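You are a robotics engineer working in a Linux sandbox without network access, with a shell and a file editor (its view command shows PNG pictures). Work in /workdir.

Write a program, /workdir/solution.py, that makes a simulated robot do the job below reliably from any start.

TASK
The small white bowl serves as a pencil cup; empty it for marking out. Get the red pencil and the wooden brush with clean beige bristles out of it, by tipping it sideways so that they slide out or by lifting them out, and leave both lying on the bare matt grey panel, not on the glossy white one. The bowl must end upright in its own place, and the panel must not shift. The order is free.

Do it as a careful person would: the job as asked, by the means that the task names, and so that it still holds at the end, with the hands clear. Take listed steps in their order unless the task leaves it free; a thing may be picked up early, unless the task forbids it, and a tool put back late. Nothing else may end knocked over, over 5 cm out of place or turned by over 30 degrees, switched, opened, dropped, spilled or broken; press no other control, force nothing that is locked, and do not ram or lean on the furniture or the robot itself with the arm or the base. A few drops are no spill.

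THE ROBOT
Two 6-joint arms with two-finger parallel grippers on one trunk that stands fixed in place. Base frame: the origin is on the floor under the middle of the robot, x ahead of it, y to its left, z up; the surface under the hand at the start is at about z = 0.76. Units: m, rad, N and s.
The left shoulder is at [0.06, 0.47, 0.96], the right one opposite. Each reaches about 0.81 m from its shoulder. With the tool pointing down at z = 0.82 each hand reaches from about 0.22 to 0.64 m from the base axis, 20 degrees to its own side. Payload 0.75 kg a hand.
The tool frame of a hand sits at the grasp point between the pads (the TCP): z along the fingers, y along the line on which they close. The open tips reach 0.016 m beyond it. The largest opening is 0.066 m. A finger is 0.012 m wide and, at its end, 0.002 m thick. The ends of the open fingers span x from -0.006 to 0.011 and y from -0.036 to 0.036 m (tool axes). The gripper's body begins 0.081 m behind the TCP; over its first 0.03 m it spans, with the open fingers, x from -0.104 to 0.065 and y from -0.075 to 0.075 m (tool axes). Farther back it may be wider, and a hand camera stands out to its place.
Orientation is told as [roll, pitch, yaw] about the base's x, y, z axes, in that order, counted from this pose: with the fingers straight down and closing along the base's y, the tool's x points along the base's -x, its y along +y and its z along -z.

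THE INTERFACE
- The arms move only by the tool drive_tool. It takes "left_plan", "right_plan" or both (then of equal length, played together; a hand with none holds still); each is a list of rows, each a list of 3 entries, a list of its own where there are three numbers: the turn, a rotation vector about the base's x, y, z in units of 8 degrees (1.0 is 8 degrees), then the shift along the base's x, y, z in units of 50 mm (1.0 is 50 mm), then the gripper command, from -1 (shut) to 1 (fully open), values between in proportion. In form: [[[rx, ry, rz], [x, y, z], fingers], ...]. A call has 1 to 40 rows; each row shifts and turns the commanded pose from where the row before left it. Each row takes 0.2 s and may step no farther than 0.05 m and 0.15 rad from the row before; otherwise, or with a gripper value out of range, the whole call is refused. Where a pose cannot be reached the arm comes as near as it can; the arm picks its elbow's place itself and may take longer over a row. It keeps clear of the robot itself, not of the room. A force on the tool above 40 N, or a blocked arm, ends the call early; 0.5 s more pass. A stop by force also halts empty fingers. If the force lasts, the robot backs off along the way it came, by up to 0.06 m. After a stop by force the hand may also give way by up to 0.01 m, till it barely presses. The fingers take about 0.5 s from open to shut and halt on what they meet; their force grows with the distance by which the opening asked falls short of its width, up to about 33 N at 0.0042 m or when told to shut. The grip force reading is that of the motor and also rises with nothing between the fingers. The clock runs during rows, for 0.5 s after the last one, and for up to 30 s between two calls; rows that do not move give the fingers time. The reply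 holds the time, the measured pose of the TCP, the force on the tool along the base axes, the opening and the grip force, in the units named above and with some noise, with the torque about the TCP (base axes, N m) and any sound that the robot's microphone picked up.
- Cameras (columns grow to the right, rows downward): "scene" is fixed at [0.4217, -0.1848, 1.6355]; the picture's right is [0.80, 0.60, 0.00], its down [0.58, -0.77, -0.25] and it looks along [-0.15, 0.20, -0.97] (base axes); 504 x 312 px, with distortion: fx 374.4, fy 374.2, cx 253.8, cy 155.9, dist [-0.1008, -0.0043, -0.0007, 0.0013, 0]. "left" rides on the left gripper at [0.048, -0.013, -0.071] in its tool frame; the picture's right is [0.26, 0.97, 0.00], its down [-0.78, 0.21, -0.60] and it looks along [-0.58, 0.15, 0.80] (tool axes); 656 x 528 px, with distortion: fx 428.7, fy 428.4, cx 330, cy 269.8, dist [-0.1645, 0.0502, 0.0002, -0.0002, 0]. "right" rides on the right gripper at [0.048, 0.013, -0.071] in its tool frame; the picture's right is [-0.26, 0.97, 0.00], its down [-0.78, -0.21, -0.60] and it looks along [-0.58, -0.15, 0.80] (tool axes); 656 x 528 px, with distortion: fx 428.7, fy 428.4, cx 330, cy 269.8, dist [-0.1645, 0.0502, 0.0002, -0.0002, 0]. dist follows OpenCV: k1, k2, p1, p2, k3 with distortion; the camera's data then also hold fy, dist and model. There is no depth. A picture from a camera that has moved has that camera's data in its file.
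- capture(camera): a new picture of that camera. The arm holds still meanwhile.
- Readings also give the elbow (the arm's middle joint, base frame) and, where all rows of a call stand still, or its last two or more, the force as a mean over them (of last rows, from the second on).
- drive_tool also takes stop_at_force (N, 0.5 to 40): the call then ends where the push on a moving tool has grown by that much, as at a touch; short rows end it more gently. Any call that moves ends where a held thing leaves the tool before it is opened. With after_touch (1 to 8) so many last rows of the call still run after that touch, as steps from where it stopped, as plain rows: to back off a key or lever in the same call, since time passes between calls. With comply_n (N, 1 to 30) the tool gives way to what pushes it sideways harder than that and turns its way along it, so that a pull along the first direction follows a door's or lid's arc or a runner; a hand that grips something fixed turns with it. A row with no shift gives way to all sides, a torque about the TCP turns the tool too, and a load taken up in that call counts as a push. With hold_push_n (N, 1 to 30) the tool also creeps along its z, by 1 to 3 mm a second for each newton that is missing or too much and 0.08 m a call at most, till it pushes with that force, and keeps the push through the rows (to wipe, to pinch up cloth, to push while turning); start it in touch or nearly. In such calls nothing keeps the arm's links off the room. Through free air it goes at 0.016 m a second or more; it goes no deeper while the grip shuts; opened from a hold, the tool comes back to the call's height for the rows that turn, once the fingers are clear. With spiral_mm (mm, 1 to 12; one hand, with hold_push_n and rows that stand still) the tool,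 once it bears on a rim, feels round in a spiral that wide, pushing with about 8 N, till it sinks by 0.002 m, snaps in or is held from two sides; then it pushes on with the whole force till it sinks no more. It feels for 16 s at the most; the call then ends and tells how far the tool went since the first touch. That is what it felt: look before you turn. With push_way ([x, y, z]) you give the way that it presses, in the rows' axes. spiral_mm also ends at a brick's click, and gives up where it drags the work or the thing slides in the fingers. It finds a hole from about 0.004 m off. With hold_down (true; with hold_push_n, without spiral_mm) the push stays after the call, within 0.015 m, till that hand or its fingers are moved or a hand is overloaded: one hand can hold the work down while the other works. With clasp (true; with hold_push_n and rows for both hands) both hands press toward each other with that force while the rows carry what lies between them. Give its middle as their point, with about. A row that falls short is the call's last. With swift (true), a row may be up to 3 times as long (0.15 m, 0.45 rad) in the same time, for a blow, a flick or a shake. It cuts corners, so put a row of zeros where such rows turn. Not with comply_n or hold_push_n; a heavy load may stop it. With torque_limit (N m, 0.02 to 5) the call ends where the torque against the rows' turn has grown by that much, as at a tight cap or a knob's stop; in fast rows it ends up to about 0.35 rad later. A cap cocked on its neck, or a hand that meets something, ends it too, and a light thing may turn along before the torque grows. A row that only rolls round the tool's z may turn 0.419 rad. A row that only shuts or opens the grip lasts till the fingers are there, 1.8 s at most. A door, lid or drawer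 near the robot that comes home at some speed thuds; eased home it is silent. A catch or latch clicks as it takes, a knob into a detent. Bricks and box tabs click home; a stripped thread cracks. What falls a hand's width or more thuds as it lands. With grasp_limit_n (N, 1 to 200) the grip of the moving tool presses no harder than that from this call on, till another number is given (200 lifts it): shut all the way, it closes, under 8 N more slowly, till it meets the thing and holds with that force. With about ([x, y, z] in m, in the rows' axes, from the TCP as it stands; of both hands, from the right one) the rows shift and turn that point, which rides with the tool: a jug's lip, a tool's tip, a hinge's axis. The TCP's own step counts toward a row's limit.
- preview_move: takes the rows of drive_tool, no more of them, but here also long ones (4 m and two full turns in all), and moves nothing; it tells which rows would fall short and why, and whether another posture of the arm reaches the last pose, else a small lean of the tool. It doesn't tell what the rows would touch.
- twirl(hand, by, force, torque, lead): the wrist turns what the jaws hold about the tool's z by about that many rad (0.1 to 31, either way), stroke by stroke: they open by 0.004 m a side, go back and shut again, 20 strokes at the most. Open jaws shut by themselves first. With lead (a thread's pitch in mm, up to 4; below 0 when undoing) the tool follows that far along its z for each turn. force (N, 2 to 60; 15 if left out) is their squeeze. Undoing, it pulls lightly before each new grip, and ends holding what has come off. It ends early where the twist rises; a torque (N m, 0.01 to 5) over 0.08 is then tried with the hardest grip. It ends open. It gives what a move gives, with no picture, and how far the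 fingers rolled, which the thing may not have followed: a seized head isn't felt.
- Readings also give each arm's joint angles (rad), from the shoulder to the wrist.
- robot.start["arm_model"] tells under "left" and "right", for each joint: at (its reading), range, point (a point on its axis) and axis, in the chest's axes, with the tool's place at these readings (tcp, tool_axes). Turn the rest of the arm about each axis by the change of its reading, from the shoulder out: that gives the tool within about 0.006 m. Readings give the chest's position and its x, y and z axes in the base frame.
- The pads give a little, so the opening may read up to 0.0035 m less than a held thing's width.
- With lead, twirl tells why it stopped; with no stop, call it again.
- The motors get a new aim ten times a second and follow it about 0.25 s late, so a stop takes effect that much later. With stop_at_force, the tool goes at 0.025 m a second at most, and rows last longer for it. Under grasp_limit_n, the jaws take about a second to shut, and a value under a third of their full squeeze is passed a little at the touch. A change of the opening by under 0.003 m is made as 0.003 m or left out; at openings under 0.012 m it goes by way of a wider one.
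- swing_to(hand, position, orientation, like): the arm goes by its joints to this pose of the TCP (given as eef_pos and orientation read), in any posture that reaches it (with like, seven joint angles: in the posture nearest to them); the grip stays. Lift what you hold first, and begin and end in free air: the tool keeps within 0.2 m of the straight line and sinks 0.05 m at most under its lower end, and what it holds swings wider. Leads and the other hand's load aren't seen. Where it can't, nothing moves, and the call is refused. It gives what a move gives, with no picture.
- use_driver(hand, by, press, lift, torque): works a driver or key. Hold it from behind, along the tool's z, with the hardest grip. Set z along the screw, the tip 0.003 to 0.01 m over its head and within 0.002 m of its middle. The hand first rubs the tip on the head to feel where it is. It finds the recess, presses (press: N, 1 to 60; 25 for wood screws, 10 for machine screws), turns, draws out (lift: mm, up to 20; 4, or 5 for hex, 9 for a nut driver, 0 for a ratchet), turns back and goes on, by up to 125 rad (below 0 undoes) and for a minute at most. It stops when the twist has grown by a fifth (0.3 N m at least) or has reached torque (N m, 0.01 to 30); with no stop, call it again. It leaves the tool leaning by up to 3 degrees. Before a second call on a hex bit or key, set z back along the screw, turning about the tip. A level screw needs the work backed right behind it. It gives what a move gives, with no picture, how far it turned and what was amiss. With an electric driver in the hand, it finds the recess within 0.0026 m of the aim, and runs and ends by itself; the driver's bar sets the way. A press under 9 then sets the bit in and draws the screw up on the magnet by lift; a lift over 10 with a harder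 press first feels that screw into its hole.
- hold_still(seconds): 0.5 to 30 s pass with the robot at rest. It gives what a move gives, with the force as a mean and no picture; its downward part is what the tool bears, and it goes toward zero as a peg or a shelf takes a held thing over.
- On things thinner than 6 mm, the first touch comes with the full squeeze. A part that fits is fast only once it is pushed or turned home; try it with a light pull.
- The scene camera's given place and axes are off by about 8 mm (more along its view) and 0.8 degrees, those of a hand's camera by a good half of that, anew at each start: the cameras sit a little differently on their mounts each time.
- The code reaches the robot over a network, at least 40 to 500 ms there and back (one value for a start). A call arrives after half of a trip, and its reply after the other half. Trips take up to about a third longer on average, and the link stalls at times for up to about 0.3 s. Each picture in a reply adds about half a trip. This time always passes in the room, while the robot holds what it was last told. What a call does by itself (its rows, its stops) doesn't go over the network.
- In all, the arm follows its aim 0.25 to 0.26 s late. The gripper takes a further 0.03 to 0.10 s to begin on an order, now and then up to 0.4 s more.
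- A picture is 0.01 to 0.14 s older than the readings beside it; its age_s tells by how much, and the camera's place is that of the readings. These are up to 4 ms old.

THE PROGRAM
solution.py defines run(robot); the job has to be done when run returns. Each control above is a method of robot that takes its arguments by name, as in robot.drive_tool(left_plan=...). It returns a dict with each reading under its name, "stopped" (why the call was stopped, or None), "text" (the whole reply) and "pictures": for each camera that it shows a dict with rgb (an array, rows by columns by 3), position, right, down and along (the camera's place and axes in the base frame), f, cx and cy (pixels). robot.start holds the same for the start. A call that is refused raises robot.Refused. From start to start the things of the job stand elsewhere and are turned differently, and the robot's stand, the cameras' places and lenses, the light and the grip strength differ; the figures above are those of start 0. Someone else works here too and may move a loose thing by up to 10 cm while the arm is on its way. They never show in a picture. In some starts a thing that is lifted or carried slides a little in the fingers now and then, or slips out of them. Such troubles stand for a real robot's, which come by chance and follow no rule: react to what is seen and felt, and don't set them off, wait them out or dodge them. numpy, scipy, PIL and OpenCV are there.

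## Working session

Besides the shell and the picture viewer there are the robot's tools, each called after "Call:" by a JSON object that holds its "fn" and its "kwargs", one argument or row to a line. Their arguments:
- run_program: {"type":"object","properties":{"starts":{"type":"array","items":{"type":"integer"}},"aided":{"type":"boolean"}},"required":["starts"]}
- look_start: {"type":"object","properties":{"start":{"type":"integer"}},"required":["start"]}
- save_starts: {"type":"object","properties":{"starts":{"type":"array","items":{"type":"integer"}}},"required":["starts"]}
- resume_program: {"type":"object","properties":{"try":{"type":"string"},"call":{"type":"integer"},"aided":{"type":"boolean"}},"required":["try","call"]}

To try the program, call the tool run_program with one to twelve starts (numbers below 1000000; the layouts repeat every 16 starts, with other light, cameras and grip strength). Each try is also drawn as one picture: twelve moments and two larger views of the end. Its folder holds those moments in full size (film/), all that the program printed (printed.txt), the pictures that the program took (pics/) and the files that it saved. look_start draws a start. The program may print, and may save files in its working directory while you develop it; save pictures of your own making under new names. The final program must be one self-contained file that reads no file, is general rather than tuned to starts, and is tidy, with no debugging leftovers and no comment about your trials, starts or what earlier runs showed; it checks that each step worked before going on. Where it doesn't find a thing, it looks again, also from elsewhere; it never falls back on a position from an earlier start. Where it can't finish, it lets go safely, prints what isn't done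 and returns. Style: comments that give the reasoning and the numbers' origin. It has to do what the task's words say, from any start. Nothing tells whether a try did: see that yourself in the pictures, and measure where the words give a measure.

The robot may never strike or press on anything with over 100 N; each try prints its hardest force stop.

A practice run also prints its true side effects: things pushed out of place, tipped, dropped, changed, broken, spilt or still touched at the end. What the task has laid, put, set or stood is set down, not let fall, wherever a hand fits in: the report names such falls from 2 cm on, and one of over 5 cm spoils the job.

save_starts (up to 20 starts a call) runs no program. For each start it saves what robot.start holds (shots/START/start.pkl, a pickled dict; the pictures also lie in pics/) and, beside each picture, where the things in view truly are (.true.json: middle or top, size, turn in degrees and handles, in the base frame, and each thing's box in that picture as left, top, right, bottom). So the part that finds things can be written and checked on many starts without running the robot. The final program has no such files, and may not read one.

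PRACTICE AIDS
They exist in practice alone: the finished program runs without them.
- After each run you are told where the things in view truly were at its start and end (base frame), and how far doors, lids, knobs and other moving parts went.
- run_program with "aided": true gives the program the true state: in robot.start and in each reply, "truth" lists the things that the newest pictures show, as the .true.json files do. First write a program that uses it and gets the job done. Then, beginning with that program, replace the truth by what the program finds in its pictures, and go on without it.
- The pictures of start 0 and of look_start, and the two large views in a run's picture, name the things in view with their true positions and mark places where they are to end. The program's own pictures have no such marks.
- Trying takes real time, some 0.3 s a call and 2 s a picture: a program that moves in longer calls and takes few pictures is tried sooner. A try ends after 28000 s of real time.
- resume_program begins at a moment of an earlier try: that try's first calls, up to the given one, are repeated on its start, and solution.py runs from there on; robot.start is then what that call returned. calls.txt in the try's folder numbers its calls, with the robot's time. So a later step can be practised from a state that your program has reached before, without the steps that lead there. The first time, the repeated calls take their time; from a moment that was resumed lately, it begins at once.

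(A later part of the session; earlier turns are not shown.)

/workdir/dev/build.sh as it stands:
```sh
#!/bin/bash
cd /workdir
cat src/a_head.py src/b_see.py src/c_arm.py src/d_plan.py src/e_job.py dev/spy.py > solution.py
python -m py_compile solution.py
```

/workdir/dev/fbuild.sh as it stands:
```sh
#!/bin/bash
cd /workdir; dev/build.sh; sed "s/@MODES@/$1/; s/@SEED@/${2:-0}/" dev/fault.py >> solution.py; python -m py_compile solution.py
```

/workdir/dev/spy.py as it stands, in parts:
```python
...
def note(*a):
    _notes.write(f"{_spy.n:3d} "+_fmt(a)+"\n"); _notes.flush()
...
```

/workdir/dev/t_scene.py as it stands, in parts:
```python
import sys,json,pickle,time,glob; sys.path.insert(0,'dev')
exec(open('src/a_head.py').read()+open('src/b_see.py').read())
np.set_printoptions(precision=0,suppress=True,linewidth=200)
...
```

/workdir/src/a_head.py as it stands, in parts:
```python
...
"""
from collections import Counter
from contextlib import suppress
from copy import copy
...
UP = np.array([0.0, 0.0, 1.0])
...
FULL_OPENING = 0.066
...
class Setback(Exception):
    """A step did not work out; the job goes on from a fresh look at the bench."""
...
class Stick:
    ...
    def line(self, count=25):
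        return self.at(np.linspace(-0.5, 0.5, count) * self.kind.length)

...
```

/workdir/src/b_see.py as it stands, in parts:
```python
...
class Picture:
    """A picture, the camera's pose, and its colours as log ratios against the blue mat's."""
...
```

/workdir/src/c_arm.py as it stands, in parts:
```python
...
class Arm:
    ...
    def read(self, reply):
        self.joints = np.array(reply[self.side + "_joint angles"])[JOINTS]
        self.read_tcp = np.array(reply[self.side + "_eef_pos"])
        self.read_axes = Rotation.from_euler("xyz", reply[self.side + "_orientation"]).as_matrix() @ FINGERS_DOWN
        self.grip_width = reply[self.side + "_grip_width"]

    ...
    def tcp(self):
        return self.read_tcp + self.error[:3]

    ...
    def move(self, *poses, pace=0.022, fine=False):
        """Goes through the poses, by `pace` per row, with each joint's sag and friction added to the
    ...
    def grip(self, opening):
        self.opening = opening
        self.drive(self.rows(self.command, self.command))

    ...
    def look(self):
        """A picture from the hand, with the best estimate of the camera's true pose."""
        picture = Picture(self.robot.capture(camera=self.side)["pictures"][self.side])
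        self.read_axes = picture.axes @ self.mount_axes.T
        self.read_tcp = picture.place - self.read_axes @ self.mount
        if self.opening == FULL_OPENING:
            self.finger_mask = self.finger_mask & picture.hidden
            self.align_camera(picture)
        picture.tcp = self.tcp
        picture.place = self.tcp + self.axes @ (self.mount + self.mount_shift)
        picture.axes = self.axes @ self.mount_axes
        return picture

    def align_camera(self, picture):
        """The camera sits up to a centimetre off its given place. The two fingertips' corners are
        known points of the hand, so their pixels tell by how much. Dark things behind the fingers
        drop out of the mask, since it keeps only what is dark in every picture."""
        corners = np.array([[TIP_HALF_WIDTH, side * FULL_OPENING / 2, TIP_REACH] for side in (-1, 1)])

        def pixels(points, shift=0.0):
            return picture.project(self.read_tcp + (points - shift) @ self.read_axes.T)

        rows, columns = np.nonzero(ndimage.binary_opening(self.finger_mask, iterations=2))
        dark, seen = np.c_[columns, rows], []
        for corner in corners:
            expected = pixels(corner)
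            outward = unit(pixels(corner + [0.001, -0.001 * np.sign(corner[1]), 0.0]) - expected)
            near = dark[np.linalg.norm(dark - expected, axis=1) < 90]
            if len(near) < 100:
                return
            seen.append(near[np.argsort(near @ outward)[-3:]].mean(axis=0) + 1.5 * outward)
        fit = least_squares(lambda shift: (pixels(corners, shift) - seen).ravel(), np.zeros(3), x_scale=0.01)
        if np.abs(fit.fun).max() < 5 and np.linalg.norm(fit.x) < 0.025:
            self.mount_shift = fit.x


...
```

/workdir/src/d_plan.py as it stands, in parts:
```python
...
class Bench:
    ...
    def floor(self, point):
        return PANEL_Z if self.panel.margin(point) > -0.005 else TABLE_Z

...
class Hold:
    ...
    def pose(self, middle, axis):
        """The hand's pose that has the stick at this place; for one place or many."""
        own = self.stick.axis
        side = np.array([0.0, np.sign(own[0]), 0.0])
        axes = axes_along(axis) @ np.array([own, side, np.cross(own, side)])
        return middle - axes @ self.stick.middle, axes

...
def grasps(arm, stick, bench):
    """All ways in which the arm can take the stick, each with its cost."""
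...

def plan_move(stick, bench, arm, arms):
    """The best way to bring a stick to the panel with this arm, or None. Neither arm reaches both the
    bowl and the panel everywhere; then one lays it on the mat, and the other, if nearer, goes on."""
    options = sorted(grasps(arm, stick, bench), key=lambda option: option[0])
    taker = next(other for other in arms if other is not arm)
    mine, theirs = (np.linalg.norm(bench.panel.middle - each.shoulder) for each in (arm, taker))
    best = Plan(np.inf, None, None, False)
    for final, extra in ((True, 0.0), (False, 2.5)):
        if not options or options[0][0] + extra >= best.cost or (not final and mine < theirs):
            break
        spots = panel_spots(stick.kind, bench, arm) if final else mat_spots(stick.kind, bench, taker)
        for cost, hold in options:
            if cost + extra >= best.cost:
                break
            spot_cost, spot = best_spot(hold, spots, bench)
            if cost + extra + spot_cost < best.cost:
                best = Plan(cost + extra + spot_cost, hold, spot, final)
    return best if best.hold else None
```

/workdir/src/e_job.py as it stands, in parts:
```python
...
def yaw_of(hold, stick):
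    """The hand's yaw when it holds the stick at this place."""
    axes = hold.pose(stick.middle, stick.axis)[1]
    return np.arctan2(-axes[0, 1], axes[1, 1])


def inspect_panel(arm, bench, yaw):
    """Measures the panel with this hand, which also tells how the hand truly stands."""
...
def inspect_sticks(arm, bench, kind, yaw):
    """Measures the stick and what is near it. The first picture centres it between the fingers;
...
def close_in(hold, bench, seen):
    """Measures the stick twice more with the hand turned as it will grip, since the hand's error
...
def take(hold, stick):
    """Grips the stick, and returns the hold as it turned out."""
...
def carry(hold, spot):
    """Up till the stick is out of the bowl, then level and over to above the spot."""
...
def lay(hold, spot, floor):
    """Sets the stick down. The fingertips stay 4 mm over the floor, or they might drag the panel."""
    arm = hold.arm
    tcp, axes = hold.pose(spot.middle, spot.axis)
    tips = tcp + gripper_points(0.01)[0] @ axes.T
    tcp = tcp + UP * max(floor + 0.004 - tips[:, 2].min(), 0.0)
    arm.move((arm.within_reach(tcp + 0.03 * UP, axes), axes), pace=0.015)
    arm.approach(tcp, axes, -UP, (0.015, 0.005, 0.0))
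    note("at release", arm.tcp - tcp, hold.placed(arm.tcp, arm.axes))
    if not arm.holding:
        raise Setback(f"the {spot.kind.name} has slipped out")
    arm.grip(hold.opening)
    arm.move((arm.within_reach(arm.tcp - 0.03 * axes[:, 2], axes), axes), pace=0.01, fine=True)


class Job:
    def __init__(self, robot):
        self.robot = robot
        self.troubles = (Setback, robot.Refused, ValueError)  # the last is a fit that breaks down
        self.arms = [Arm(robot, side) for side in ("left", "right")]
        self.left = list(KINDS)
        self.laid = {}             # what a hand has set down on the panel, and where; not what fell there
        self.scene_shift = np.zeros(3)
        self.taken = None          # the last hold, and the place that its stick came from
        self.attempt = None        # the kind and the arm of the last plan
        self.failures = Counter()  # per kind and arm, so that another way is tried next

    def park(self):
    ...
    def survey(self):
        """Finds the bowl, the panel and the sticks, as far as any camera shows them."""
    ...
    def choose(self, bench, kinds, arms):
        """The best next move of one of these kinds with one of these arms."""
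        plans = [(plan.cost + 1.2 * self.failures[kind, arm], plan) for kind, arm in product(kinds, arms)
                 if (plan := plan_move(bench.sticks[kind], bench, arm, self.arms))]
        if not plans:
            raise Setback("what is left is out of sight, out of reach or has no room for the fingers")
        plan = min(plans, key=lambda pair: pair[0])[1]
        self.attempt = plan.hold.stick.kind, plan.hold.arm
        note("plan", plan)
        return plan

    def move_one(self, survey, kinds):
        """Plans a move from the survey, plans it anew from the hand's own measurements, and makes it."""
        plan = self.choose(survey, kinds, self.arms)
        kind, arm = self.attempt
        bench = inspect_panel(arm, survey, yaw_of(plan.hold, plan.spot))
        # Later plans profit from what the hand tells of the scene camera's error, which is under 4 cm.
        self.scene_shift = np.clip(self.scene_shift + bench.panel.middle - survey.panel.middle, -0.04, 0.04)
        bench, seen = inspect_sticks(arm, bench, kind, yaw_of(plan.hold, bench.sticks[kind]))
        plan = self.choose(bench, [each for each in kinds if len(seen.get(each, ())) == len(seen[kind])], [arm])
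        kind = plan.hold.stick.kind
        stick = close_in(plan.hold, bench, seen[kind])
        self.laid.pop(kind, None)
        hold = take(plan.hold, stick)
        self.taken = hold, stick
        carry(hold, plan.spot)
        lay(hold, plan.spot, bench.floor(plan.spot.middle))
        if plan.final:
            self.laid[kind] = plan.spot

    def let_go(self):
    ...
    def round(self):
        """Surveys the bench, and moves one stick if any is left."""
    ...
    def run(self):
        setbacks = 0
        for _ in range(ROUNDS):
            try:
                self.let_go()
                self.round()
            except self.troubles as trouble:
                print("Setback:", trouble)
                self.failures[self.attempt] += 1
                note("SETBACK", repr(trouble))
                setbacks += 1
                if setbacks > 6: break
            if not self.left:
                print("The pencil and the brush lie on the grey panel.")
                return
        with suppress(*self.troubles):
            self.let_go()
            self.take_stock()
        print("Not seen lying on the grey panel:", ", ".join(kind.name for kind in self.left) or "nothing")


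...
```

View /workdir/view/a.png

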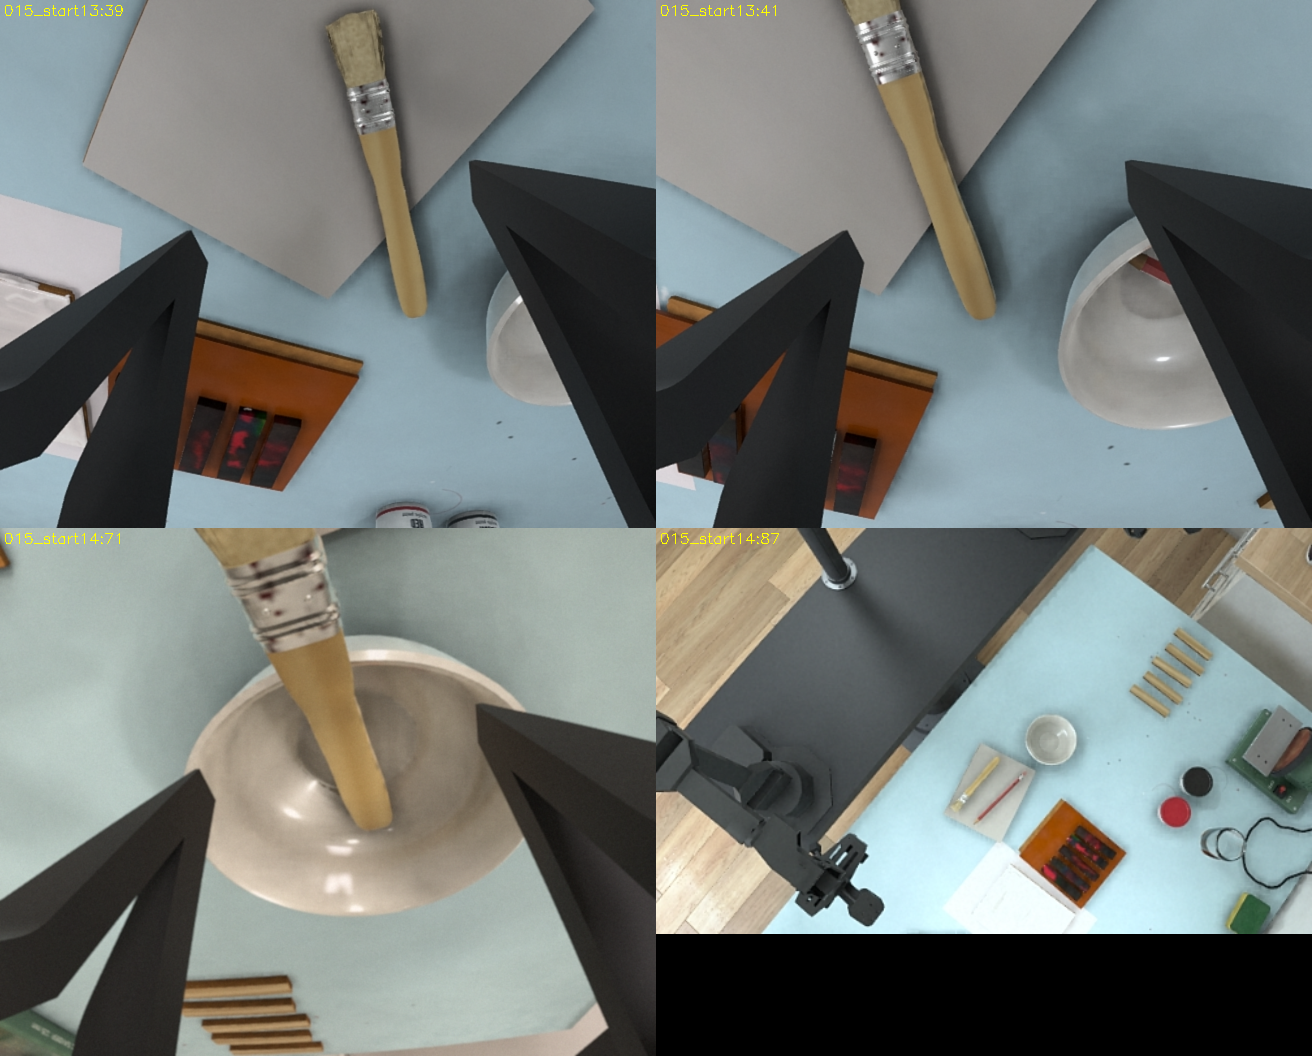

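```bash
cd /workdir && cat > dev/t_rel.py <<'EOF'
import sys,pickle,glob,re,numpy as np
from scipy.spatial.transform import Rotation
out=[]
for pat in sys.argv[1:]:
  for r in sorted(glob.glob(f'runs/{pat}*')):
    try: start,log=pickle.load(open(r+'/log.pkl','rb'))
    except Exception: continue
    for m in re.finditer(r'(\d+) at release \[([^\]]*)\] \[(\w+) \[([^\]]*)\]',open(r+'/notes.txt').read()):
        n=int(m[1]); res=np.array(m[2].split(),float); z=float(m[4].split()[2]); name={'pen':'pencil','bru':'paint brush'}[m[3]]
        rep=log[n-1][2]; side='left' if 'left_plan' in log[n-1][1] else 'right'
        t=[t for t in rep['truth'] if t['name']==name and 'centre' in t]
        if not t or z>800: continue
        t=t[0]; R=Rotation.from_euler('xyz',rep[side+'_orientation']).as_matrix(); lean=np.degrees(np.arccos(R[2,2]))
        def pan(i):
            p=[t for t in log[i][2].get('truth',[]) if t['name']=='bare panel' and 'top' in t]; return np.array(p[0]['top']) if p else np.full(3,np.nan)
        f=[log[n-3+j][2][side+'_force'][2] for j in range(3)]
        out.append((lean,t['centre'][2]*1e3-z))
        print(f"{r[5:]:12s} {n:3d} {side[0]} {m[3]} lean {lean:4.0f} res {res[2]:4.1f} z {z:.0f} err {t['centre'][2]*1e3-z:5.1f} foot {t['foot_top_z'][0]*1e3:.0f} dpanel {np.linalg.norm(pan(n+1)-pan(n-4))*1e3:.0f} f {f}")
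out=np.array(out); print(len(out),out[:,1].mean(),out[:,1].std(),out[:,1].min(),out[:,1].max())
EOF
python dev/t_rel.py 010 011 012 013 014 015 | sort -k5,5n | awk '{print}' | cut -c1-110; cat dev/t_dbg.py
```

```text
010_start10   42 r pen lean   13 res -0.5 z 780 err   4.7 foot 780 dpanel 0 f [2.9, 5.2, 5.2]
010_start10   84 l bru lean   14 res  0.2 z 775 err  -0.8 foot 770 dpanel 0 f [4.7, 5.3, 5.7]
010_start10  113 r bru lean    4 res -0.4 z 775 err  -2.2 foot 768 dpanel 0 f [5.7, 5.4, 5.3]
010_start11   31 r bru lean    4 res  0.2 z 780 err   2.6 foot 778 dpanel 0 f [5.0, 4.7, 5.4]
010_start11   60 r pen lean    2 res -0.8 z 780 err   2.3 foot 776 dpanel 0 f [5.1, 5.3, 4.7]
010_start4    31 l bru lean   31 res  2.2 z 786 err  -6.7 foot 769 dpanel 0 f [4.5, 4.4, 3.7]
010_start4    60 l pen lean   31 res  0.7 z 784 err  -0.5 foot 778 dpanel 0 f [4.8, 4.2, 3.5]
010_start5    31 l bru lean   21 res -0.7 z 783 err  -1.3 foot 777 dpanel 0 f [5.4, 4.2, 3.2]
010_start5    60 l pen lean   26 res  1.8 z 784 err   1.0 foot 778 dpanel 0 f [4.4, 4.7, 4.8]
010_start6    31 l bru lean   18 res  2.2 z 786 err  -1.2 foot 778 dpanel 0 f [0.5, 0.9, 4.2]
010_start6    62 r pen lean    6 res  0.6 z 782 err   2.9 foot 777 dpanel 0 f [3.0, 6.4, 5.9]
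010_start7    73 r pen lean   10 res -0.9 z 777 err  -0.9 foot 771 dpanel 0 f [6.4, 6.6, 6.1]
010_start7   102 l bru lean   14 res  0.9 z 786 err  -3.9 foot 768 dpanel 0 f [4.4, 5.2, 5.4]
010_start8    31 l bru lean   18 res -0.3 z 782 err   1.0 foot 778 dpanel 0 f [2.1, 4.1, 5.2]
010_start8    60 l pen lean    8 res -0.9 z 782 err   5.1 foot 782 dpanel 0 f [4.5, 3.6, 3.2]
010_start9    31 l bru lean   12 res -2.0 z 780 err   2.9 foot 778 dpanel 0 f [4.9, 5.0, 3.1]
010_start9    60 l pen lean   17 res -0.6 z 782 err   3.8 foot 780 dpanel 0 f [6.0, 4.5, 3.1]
011_start12   31 l bru lean   19 res -0.8 z 782 err  -8.9 foot 768 dpanel 0 f [5.3, 5.7, 4.8]
011_start12   60 l pen lean   14 res -1.0 z 781 err   3.1 foot 779 dpanel 0 f [2.8, 3.3, 3.4]
011_start13   31 r bru lean    3 res -1.5 z 779 err   1.9 foot 775 dpanel 0 f [5.1, 5.9, 5.1]
011_start13   60 r pen lean    3 res  1.3 z 783 err   2.3 foot 778 dpanel 0 f [6.0, 5.3, 6.3]
011_start14   31 r bru lean    8 res -1.1 z 780 err  -1.8 foot 772 dpanel 0 f [5.8, 5.6, 5.7]
011_start14   60 r pen lean    4 res  0.1 z 781 err   1.0 foot 775 dpanel 0 f [6.5, 6.5, 3.8]
011_start15   95 l bru lean   12 res  0.6 z 772 err  -3.4 foot 761 dpanel 0 f [5.4, 5.9, 5.4]
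011_start15  126 r bru lean    4 res  2.1 z 779 err  -0.2 foot 774 dpanel 0 f [3.2, 5.1, 5.7]
011_start15  155 l pen lean   27 res  1.1 z 785 err   0.9 foot 779 dpanel 0 f [3.2, 5.2, 3.3]
011_start16   31 l bru lean   17 res -0.3 z 782 err  -7.0 foot 767 dpanel 0 f [5.6, 3.3, 3.8]
011_start16   60 l pen lean   28 res  0.2 z 782 err   3.5 foot 780 dpanel 0 f [5.4, 4.1, 3.6]
011_start17   31 r bru lean    3 res  0.7 z 782 err  -0.1 foot 776 dpanel 0 f [7.0, 6.1, 5.9]
011_start17   60 r pen lean    2 res -0.2 z 780 err   1.8 foot 776 dpanel 0 f [6.5, 5.3, 4.3]
011_start18   31 r pen lean   13 res -0.9 z 781 err   3.4 foot 778 dpanel 0 f [4.8, 5.4, 4.0]
011_start18   60 r bru lean   18 res  0.5 z 783 err   3.4 foot 781 dpanel 0 f [5.5, 5.1, 5.6]
011_start19   31 r bru lean    4 res -0.9 z 782 err   2.2 foot 779 dpanel 0 f [6.1, 4.7, 5.2]
011_start19   60 r pen lean    2 res -0.5 z 779 err   3.3 foot 776 dpanel 0 f [5.0, 6.8, 7.5]
011_start23   31 l bru lean   19 res  2.4 z 785 err  -4.0 foot 767 dpanel 0 f [5.2, 5.6, 5.0]
011_start23   60 l pen lean   14 res -0.4 z 784 err   3.1 foot 782 dpanel 0 f [5.2, 5.0, 4.1]
011_start26   31 r pen lean    8 res  0.2 z 782 err   6.8 foot 784 dpanel 0 f [5.9, 4.8, 5.1]
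011_start26   60 r bru lean   13 res -0.3 z 781 err   3.6 foot 779 dpanel 0 f [6.5, 5.0, 7.0]
011_start27   31 r bru lean    4 res  0.6 z 782 err   0.5 foot 777 dpanel 0 f [5.7, 5.8, 4.7]
011_start27   60 r pen lean    1 res  0.8 z 781 err   0.0 foot 776 dpanel 0 f [5.7, 4.6, 6.0]
011_start3    31 r bru lean    4 res -0.7 z 780 err   4.6 foot 779 dpanel 0 f [6.8, 4.8, 5.6]
011_start3    60 r pen lean    2 res  0.4 z 781 err   6.2 foot 780 dpanel 0 f [7.6, 5.8, 6.0]
012_start1    61 r pen lean    2 res  0.8 z 782 err   0.4 foot 775 dpanel 0 f [6.1, 5.6, 6.5]
012_start1    90 r bru lean    3 res -0.9 z 779 err   0.7 foot 775 dpanel 0 f [6.1, 5.8, 5.9]
012_start4    61 l bru lean   31 res  2.4 z 787 err  -8.7 foot 767 dpanel 0 f [5.2, 3.9, 4.2]
012_start4    90 l pen lean   31 res -3.4 z 780 err  -4.8 foot 767 dpanel 0 f [6.4, 5.7, 5.9]
012_start6    83 l pen lean   18 res  1.2 z 784 err   4.5 foot 783 dpanel 0 f [6.2, 3.2, 3.9]
012_start6   112 r bru lean   10 res -0.0 z 783 err   2.8 foot 781 dpanel 0 f [5.1, 5.8, 4.1]
012_start9    53 l pen lean   12 res  0.1 z 782 err   3.0 foot 778 dpanel 0 f [3.9, 5.5, 4.1]
012_start9    82 l bru lean   17 res -1.0 z 781 err   3.6 foot 780 dpanel 0 f [5.2, 4.1, 3.4]
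013_start0    67 l bru lean   27 res -0.3 z 783 err  -3.9 foot 770 dpanel 0 f [4.3, 3.4, 4.0]
013_start0    96 l pen lean    5 res -0.3 z 774 err  -0.8 foot 768 dpanel 0 f [5.3, 5.1, 5.0]
013_start0   127 r pen lean    2 res  1.1 z 776 err   1.5 foot 772 dpanel 0 f [5.6, 6.0, 5.9]
013_start10   55 r pen lean    8 res  0.0 z 781 err   1.0 foot 777 dpanel 0 f [5.8, 5.5, 6.2]
013_start10   86 l bru lean   34 res -0.8 z 783 err  -8.7 foot 767 dpanel 0 f [5.7, 4.6, 4.1]
013_start13   55 r pen lean    4 res  1.1 z 783 err  -0.7 foot 775 dpanel 0 f [5.8, 5.5, 5.0]
013_start2    55 r pen lean   19 res -0.2 z 782 err   1.0 foot 777 dpanel 0 f [4.9, 2.7, 5.2]
013_start2    86 l bru lean   23 res -1.0 z 775 err  -1.4 foot 768 dpanel 0 f [5.4, 3.7, 4.3]
013_start2   115 r bru lean    4 res  1.4 z 776 err   3.8 foot 775 dpanel 0 f [4.3, 3.8, 4.5]
013_start5    55 l pen lean   21 res  1.4 z 786 err   0.7 foot 782 dpanel 0 f [4.5, 4.1, 4.0]
013_start5    86 r bru lean   24 res  0.9 z 776 err  -3.1 foot 768 dpanel 0 f [5.1, 5.1, 6.5]
013_start8    55 l pen lean   18 res -3.2 z 779 err   3.7 foot 777 dpanel 0 f [5.4, 5.5, 3.6]
013_start8    84 l bru lean    8 res  0.0 z 783 err  -0.6 foot 777 dpanel 0 f [5.6, 4.8, 3.7]
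014_start0    52 l pen lean   18 res -3.2 z 780 err   4.4 foot 778 dpanel 0 f [4.2, 5.3, 2.9]
014_start0    80 l bru lean   33 res -0.6 z 783 err  -1.2 foot 770 dpanel 0 f [4.0, 3.5, 2.1]
014_start13   54 r bru lean    2 res  0.3 z 782 err   0.6 foot 777 dpanel 0 f [3.8, 5.3, 4.5]
014_start13   82 r pen lean    3 res -0.7 z 774 err   4.3 foot 772 dpanel 0 f [5.0, 5.5, 4.7]
014_start14   54 r pen lean    8 res  0.3 z 782 err   2.2 foot 779 dpanel 0 f [5.3, 5.1, 4.6]
015_start11   54 r bru lean    4 res  0.1 z 782 err   2.5 foot 778 dpanel 0 f [3.5, 4.3, 4.4]
015_start11   82 r pen lean    8 res  0.5 z 783 err   2.9 foot 779 dpanel 0 f [3.5, 5.6, 5.9]
015_start13   67 r pen lean    3 res  0.3 z 780 err   0.5 foot 772 dpanel 0 f [5.7, 4.9, 5.2]
015_start14   54 r pen lean    9 res -0.5 z 780 err   7.5 foot 779 dpanel 0 f [5.1, 5.6, 5.0]
015_start14   82 r bru lean   33 res  1.9 z 786 err -12.5 foot 768 dpanel 6 f [6.6, 7.6, 11.0]
015_start3    54 r bru lean   10 res  0.4 z 783 err  -2.7 foot 773 dpanel 0 f [4.7, 4.7, 6.0]
015_start3    82 r pen lean    1 res -1.0 z 779 err   0.0 foot 766 dpanel 0 f [7.0, 6.9, 8.1]
75 0.49999999999999695 3.781110947856464 -12.5 7.5
import sys,pickle
exec(''.join(open(f'src/{n}.py').read() for n in ('a_head','b_see','c_arm')))
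np.set_printoptions(precision=1,suppress=True,linewidth=200)
ims=[]
for a in sys.argv[1:]:
    run,n,z=a.split(':'); z=float(z)
    start,log=pickle.load(open(f'runs/{run}/log.pkl','rb')); d=list(log[int(n)-1][2]['pictures'].values())[0]; p=Picture(d)
    _cl=centre_line
    def cl(*a):
        s=_cl(*a)
        if s: print('  ',a[1].mean(0)*1e3,round(s.length*1e3),round(s.width*1e3,1),s.whole,'marks',round(end_mark(s,BRUSH),2),round(end_mark(s.reversed(),BRUSH),2))
        return s
    centre_line=cl; print(run,n); sightings(p,BRUSH,z*UP,UP); centre_line=_cl
    c=np.clip(p.colour(BRUSH)*400,0,255).astype(np.uint8); im=np.hstack([d['rgb'][:,:,::-1],cv2.merge([c,c,c])]); ims.append(cv2.resize(im,(1312,im.shape[0]*1312//im.shape[1])))
cv2.imwrite('view/a.png',np.vstack(ims))
```

```bash
cd /workdir && python dev/t_dbg.py 015_start13:41:0.772 015_start13:39:0.772; grep -E "^ *(3[3-9]|4[01]) " runs/015_start13/notes.txt | cut -c1-200
```

```text
015_start13 41
   [ 549.9 -112.1  772. ] 49 11.6 (np.True_, np.False_) marks -0.09 -0.08
015_start13 39
   [ 441.3 -115.8  772. ] 110 14.3 (np.True_, np.True_) marks -0.08 0.25
   [ 544.8 -147.4  772. ] 104 11.5 (np.True_, np.False_) marks -0.09 -0.08
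   [ 681.6 -266.1  772. ] 43 0.8 (np.False_, np.False_) marks -0.09 -0.09
 33 panel [panel [ 400.7 -174.5] yaw 75.2] [ 0.  0. -4.] [ 1.95 -2.65  0.01]
 39 fit [bru [ 431.  -123.1  773.3] yaw 35.5 rise -1.8] 2.1 <116 w14.8 11> <118 w15.5 11> <116 w14.3 11>
 39 bowls [452.7  -2.5 811. ]
 39 plan [right c=0.0 final=True s=-5 way=-1 lean=0 -> [bru [ 406.8 -151.2  772. ] yaw 5.2 rise 0.0]]
 41 SETBACK Setback('the brush is no longer under the hand')
```

View /workdir/view/a.png

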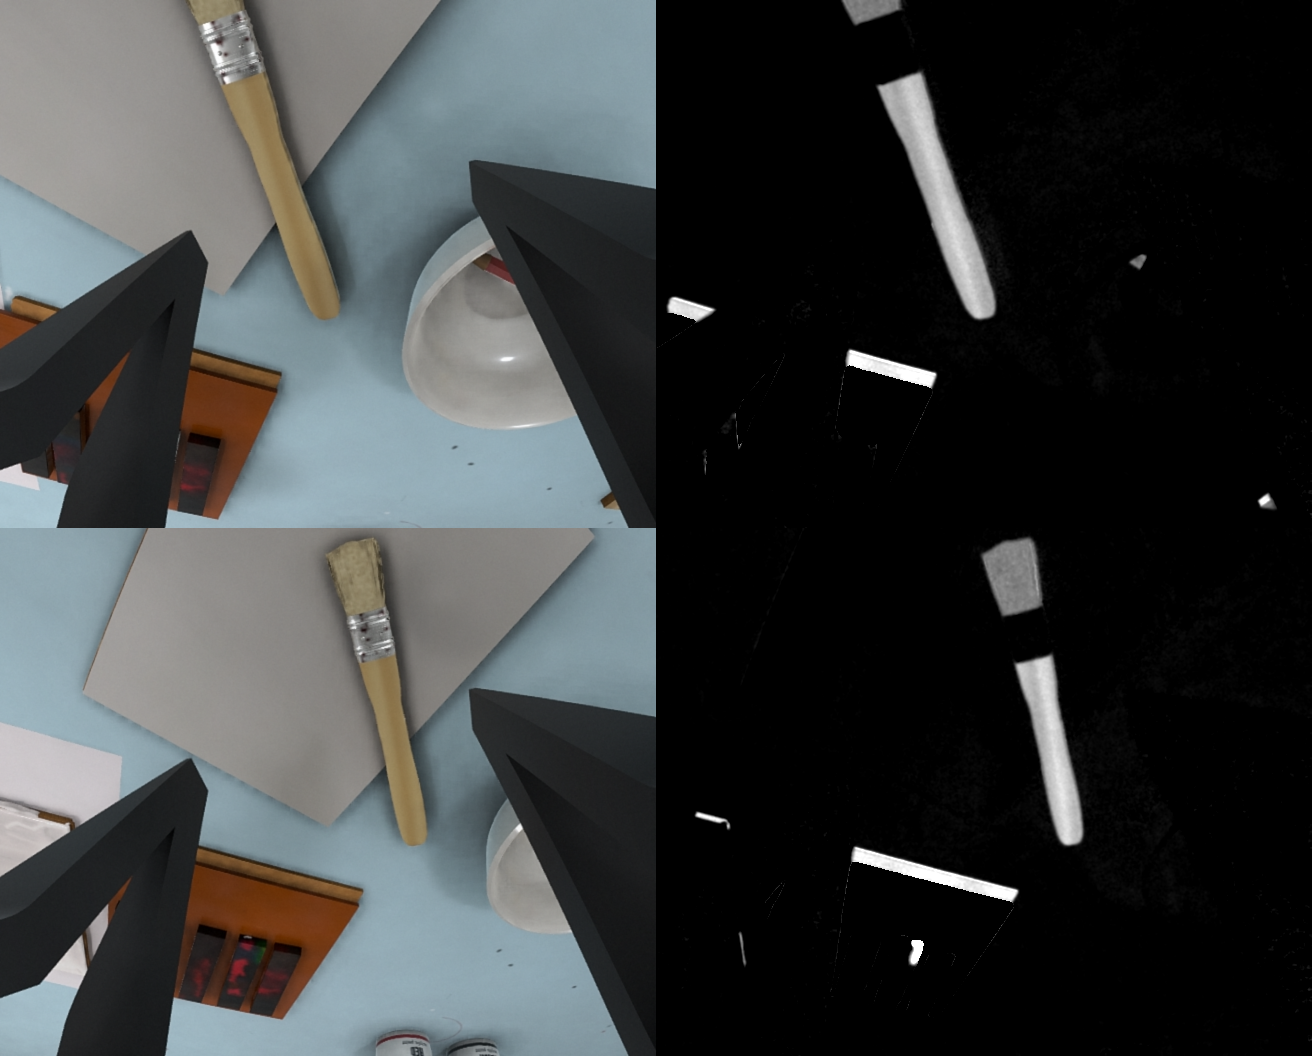

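```bash
cd /workdir && cat > dev/t_mask.py <<'EOF'
import sys,pickle,glob
exec(''.join(open(f'src/{n}.py').read() for n in ('a_head','b_see','c_arm')))
start,log=pickle.load(open('runs/015_start13/log.pkl','rb')); d=log[40][2]['pictures']['right']; p=Picture(d)
ims=[np.where(p.hidden[...,None],np.uint8([255,0,255]),d['rgb'][:,:,::-1])]
worst=[]
for r in sorted(glob.glob('runs/01[01345]*')):
    start,log=pickle.load(open(r+'/log.pkl','rb'))
    for side in ('left','right'):
        ps=[start['pictures'][side]]+[l[2]['pictures'][side] for i,l in enumerate(log) if l[0]=='capture' and side in l[2]['pictures'] and (log[i-1][2].get(side+'_grip_width') or 0)>0.06]
        if len(ps)<5: continue
        H=np.array([Picture(q).hidden for q in ps]); inter=H.all(0); maj=H.mean(0)>0.6
        lost=maj&~ndimage.binary_dilation(inter,iterations=8)
        worst.append((lost.sum()/maj.sum(),r,side,np.where(lost[...,None],np.uint8([0,0,255]),np.where(inter[...,None],np.uint8([255,0,255]),ps[-1]['rgb'][:,:,::-1]))))
worst.sort(key=lambda w:-w[0]); print([(round(w[0],3),w[1][5:],w[2]) for w in worst[:14]],len(worst))
ims+=[w[3] for w in worst[:3]]
cv2.imwrite('view/a.png',np.vstack([np.hstack(ims[:2]),np.hstack(ims[2:])]))
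EOF
python dev/t_mask.py
```

```text
[(np.float64(0.086), '011_start15', 'right'), (np.float64(0.034), '013_start5', 'right'), (np.float64(0.024), '011_start19', 'right'), (np.float64(0.022), '013_start0', 'right'), (np.float64(0.007), '011_start26', 'right'), (np.float64(0.002), '011_start3', 'right'), (np.float64(0.002), '014_start0', 'left'), (np.float64(0.001), '013_start8', 'left'), (np.float64(0.001), '015_start3', 'right'), (np.float64(0.0), '010_start11', 'right'), (np.float64(0.0), '010_start6', 'right'), (np.float64(0.0), '010_start10', 'left'), (np.float64(0.0), '010_start10', 'right'), (np.float64(0.0), '010_start4', 'left')] 41
```

View /workdir/view/a.png

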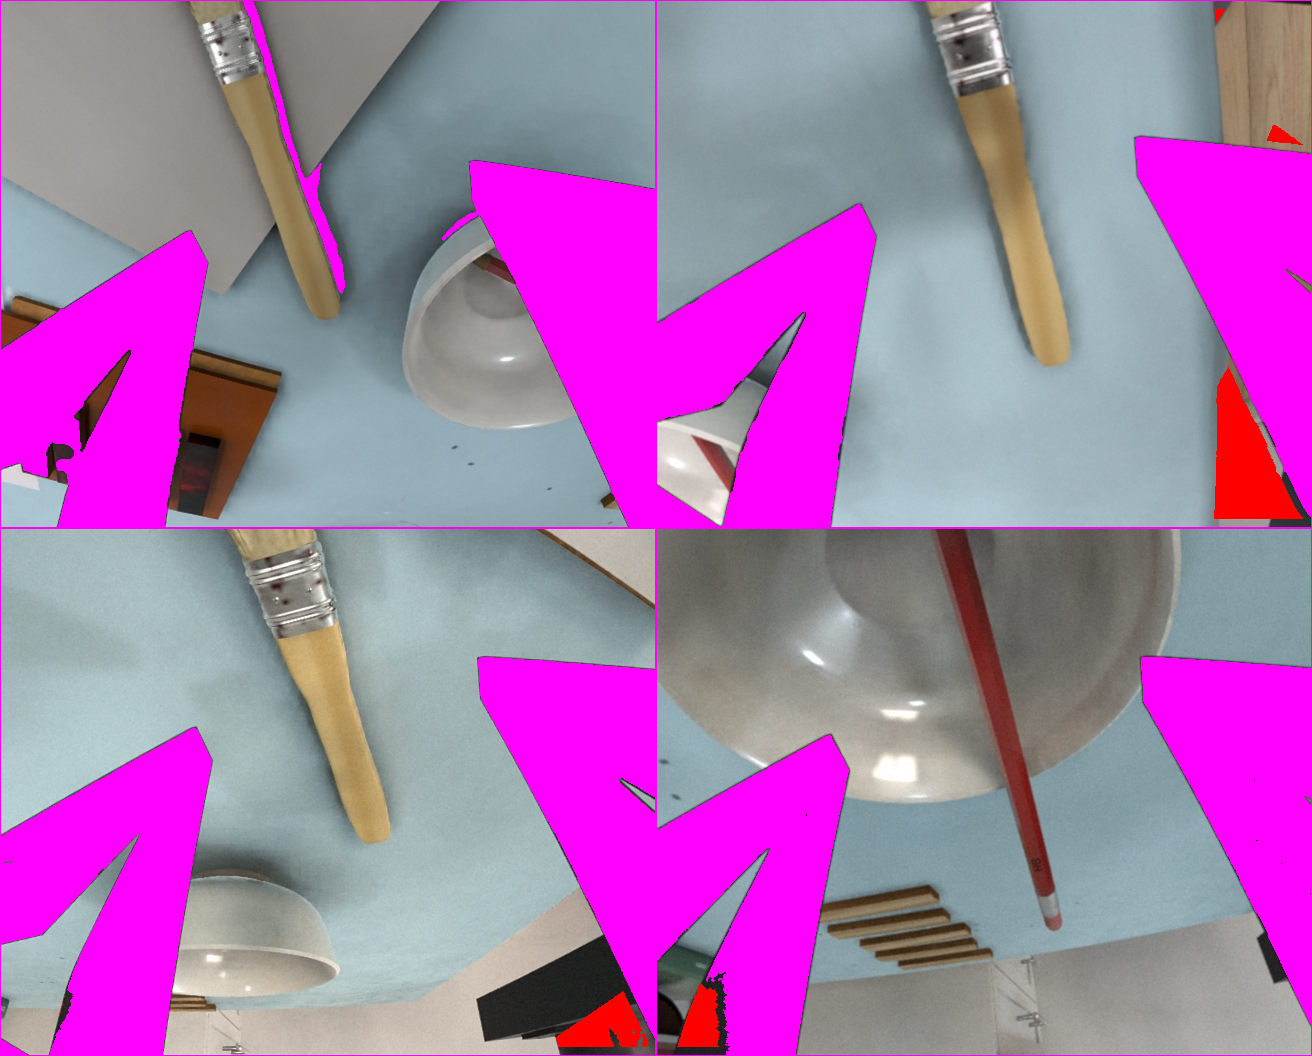

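```bash
cd /workdir && python - <<'EOF'
def sub(path, old, new):
    s=open(path).read(); assert s.count(old)==1,(path,old,s.count(old)); open(path,'w').write(s.replace(old,new))
sub('src/c_arm.py','''        """A picture from the hand, with the best estimate of the camera's true pose."""
''','''        """A picture from the wide open hand, with the best estimate of the camera's true pose."""
''')
sub('src/c_arm.py','''        if self.opening == FULL_OPENING:
            self.finger_mask = self.finger_mask & picture.hidden
            self.align_camera(picture)
''','''        # Only the fingers are dark in every picture; shadows and dark things behind them drop out.
        self.finger_mask = self.finger_mask & picture.hidden
        picture.hidden &= ndimage.binary_dilation(self.finger_mask, iterations=8)
        self.align_camera(picture)
''')
sub('src/c_arm.py','''        known points of the hand, so their pixels tell by how much. Dark things behind the fingers
        drop out of the mask, since it keeps only what is dark in every picture."""
''','''        known points of the hand, so their pixels tell by how much."""
''')
sub('src/a_head.py','from collections import Counter\n','')
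sub('src/d_plan.py','''def plan_move(stick, bench, arm, arms):
''','''def repeats(hold, failed):
    """A cost for a hold that is like those that have failed, so that the next try goes another way."""
    alike = [other.stick for other in failed if other.arm is hold.arm and other.stick.kind is hold.stick.kind]
    return sum(0.6 + 0.9 * (np.linalg.norm(other.line(2) - hold.stick.line(2)) < 0.025) for other in alike)


def plan_move(stick, bench, arm, arms, failed):
''')
sub('src/d_plan.py','''    options = sorted(grasps(arm, stick, bench), key=lambda option: option[0])
''','''    options = [(cost + repeats(hold, failed), hold) for cost, hold in grasps(arm, stick, bench)]
    options.sort(key=lambda option: option[0])
''')
sub('src/e_job.py','''        self.attempt = None        # the kind and the arm of the last plan
        self.failures = Counter()  # per kind and arm, so that another way is tried next
''','''        self.failed = []           # the planned holds that came to nothing
''')
sub('src/e_job.py','''        plans = [(plan.cost + 1.2 * self.failures[kind, arm], plan) for kind, arm in product(kinds, arms)
                 if (plan := plan_move(bench.sticks[kind], bench, arm, self.arms))]
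        if not plans:
            raise Setback("what is left is out of sight, out of reach or has no room for the fingers")
        plan = min(plans, key=lambda pair: pair[0])[1]
        self.attempt = plan.hold.stick.kind, plan.hold.arm
        note("plan", plan)
        return plan

    def move_one(self, survey, kinds):
        """Plans a move from the survey, plans it anew from the hand's own measurements, and makes it."""
        plan = self.choose(survey, kinds, self.arms)
        kind, arm = self.attempt
        bench = inspect_panel(arm, survey, yaw_of(plan.hold, plan.spot))
        # Later plans profit from what the hand tells of the scene camera's error, which is under 4 cm.
        self.scene_shift = np.clip(self.scene_shift + bench.panel.middle - survey.panel.middle, -0.04, 0.04)
        bench, seen = inspect_sticks(arm, bench, kind, yaw_of(plan.hold, bench.sticks[kind]))
        plan = self.choose(bench, [each for each in kinds if len(seen.get(each, ())) == len(seen[kind])], [arm])
        kind = plan.hold.stick.kind
        stick = close_in(plan.hold, bench, seen[kind])
        self.laid.pop(kind, None)
        hold = take(plan.hold, stick)
        self.taken = hold, stick
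        carry(hold, plan.spot)
        lay(hold, plan.spot, bench.floor(plan.spot.middle))
        if plan.final:
            self.laid[kind] = plan.spot
''','''        plans = [plan_move(bench.sticks[kind], bench, arm, self.arms, self.failed) for kind, arm in product(kinds, arms)]
        if not any(plans):
            raise Setback("what is left is out of sight, out of reach or has no room for the fingers")
        return min(filter(None, plans), key=lambda plan: plan.cost)

    def move_one(self, survey, kinds):
        """Plans a move from the survey, plans it anew from the hand's own measurements, and makes it."""
        plan = self.choose(survey, kinds, self.arms)
        note("plan", plan)
        kind, arm = plan.hold.stick.kind, plan.hold.arm
        try:
            bench = inspect_panel(arm, survey, yaw_of(plan.hold, plan.spot))
            # Later plans profit from what the hand tells of the scene camera's error, which is under 4 cm.
            self.scene_shift = np.clip(self.scene_shift + bench.panel.middle - survey.panel.middle, -0.04, 0.04)
            bench, seen = inspect_sticks(arm, bench, kind, yaw_of(plan.hold, bench.sticks[kind]))
            measured = [each for each in kinds if len(seen.get(each, ())) == len(seen[kind])]
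            plan = self.choose(bench, measured, [arm])
            note("plan", plan)
            self.follow(plan, bench, seen[plan.hold.stick.kind])
        except self.troubles:
            self.failed.append(plan.hold)
            raise

    def follow(self, plan, bench, seen):
        stick = close_in(plan.hold, bench, seen)
        self.laid.pop(stick.kind, None)
        hold = take(plan.hold, stick)
        self.taken = hold, stick
        carry(hold, plan.spot)
        lay(hold, plan.spot, bench.floor(plan.spot.middle))
        if plan.final:
            self.laid[stick.kind] = plan.spot
''')
sub('src/e_job.py','''                self.failures[self.attempt] += 1
''','')
sub('src/e_job.py','''        raise Setback(f"the {spot.kind.name} has slipped out")
    arm.grip(hold.opening)
''','''        raise Setback(f"the {spot.kind.name} has slipped out")
    if arm.tcp[2] > tcp[2] + 0.0015:
        # Stopping short means that it bears on the floor already; opening fingers must not.
        arm.move((arm.tcp + 0.004 * UP, arm.axes), fine=True)
        note("eased", arm.tcp - tcp)
    arm.grip(hold.opening)
''')
EOF
dev/fbuild.sh B
```

```text
(no output)
```

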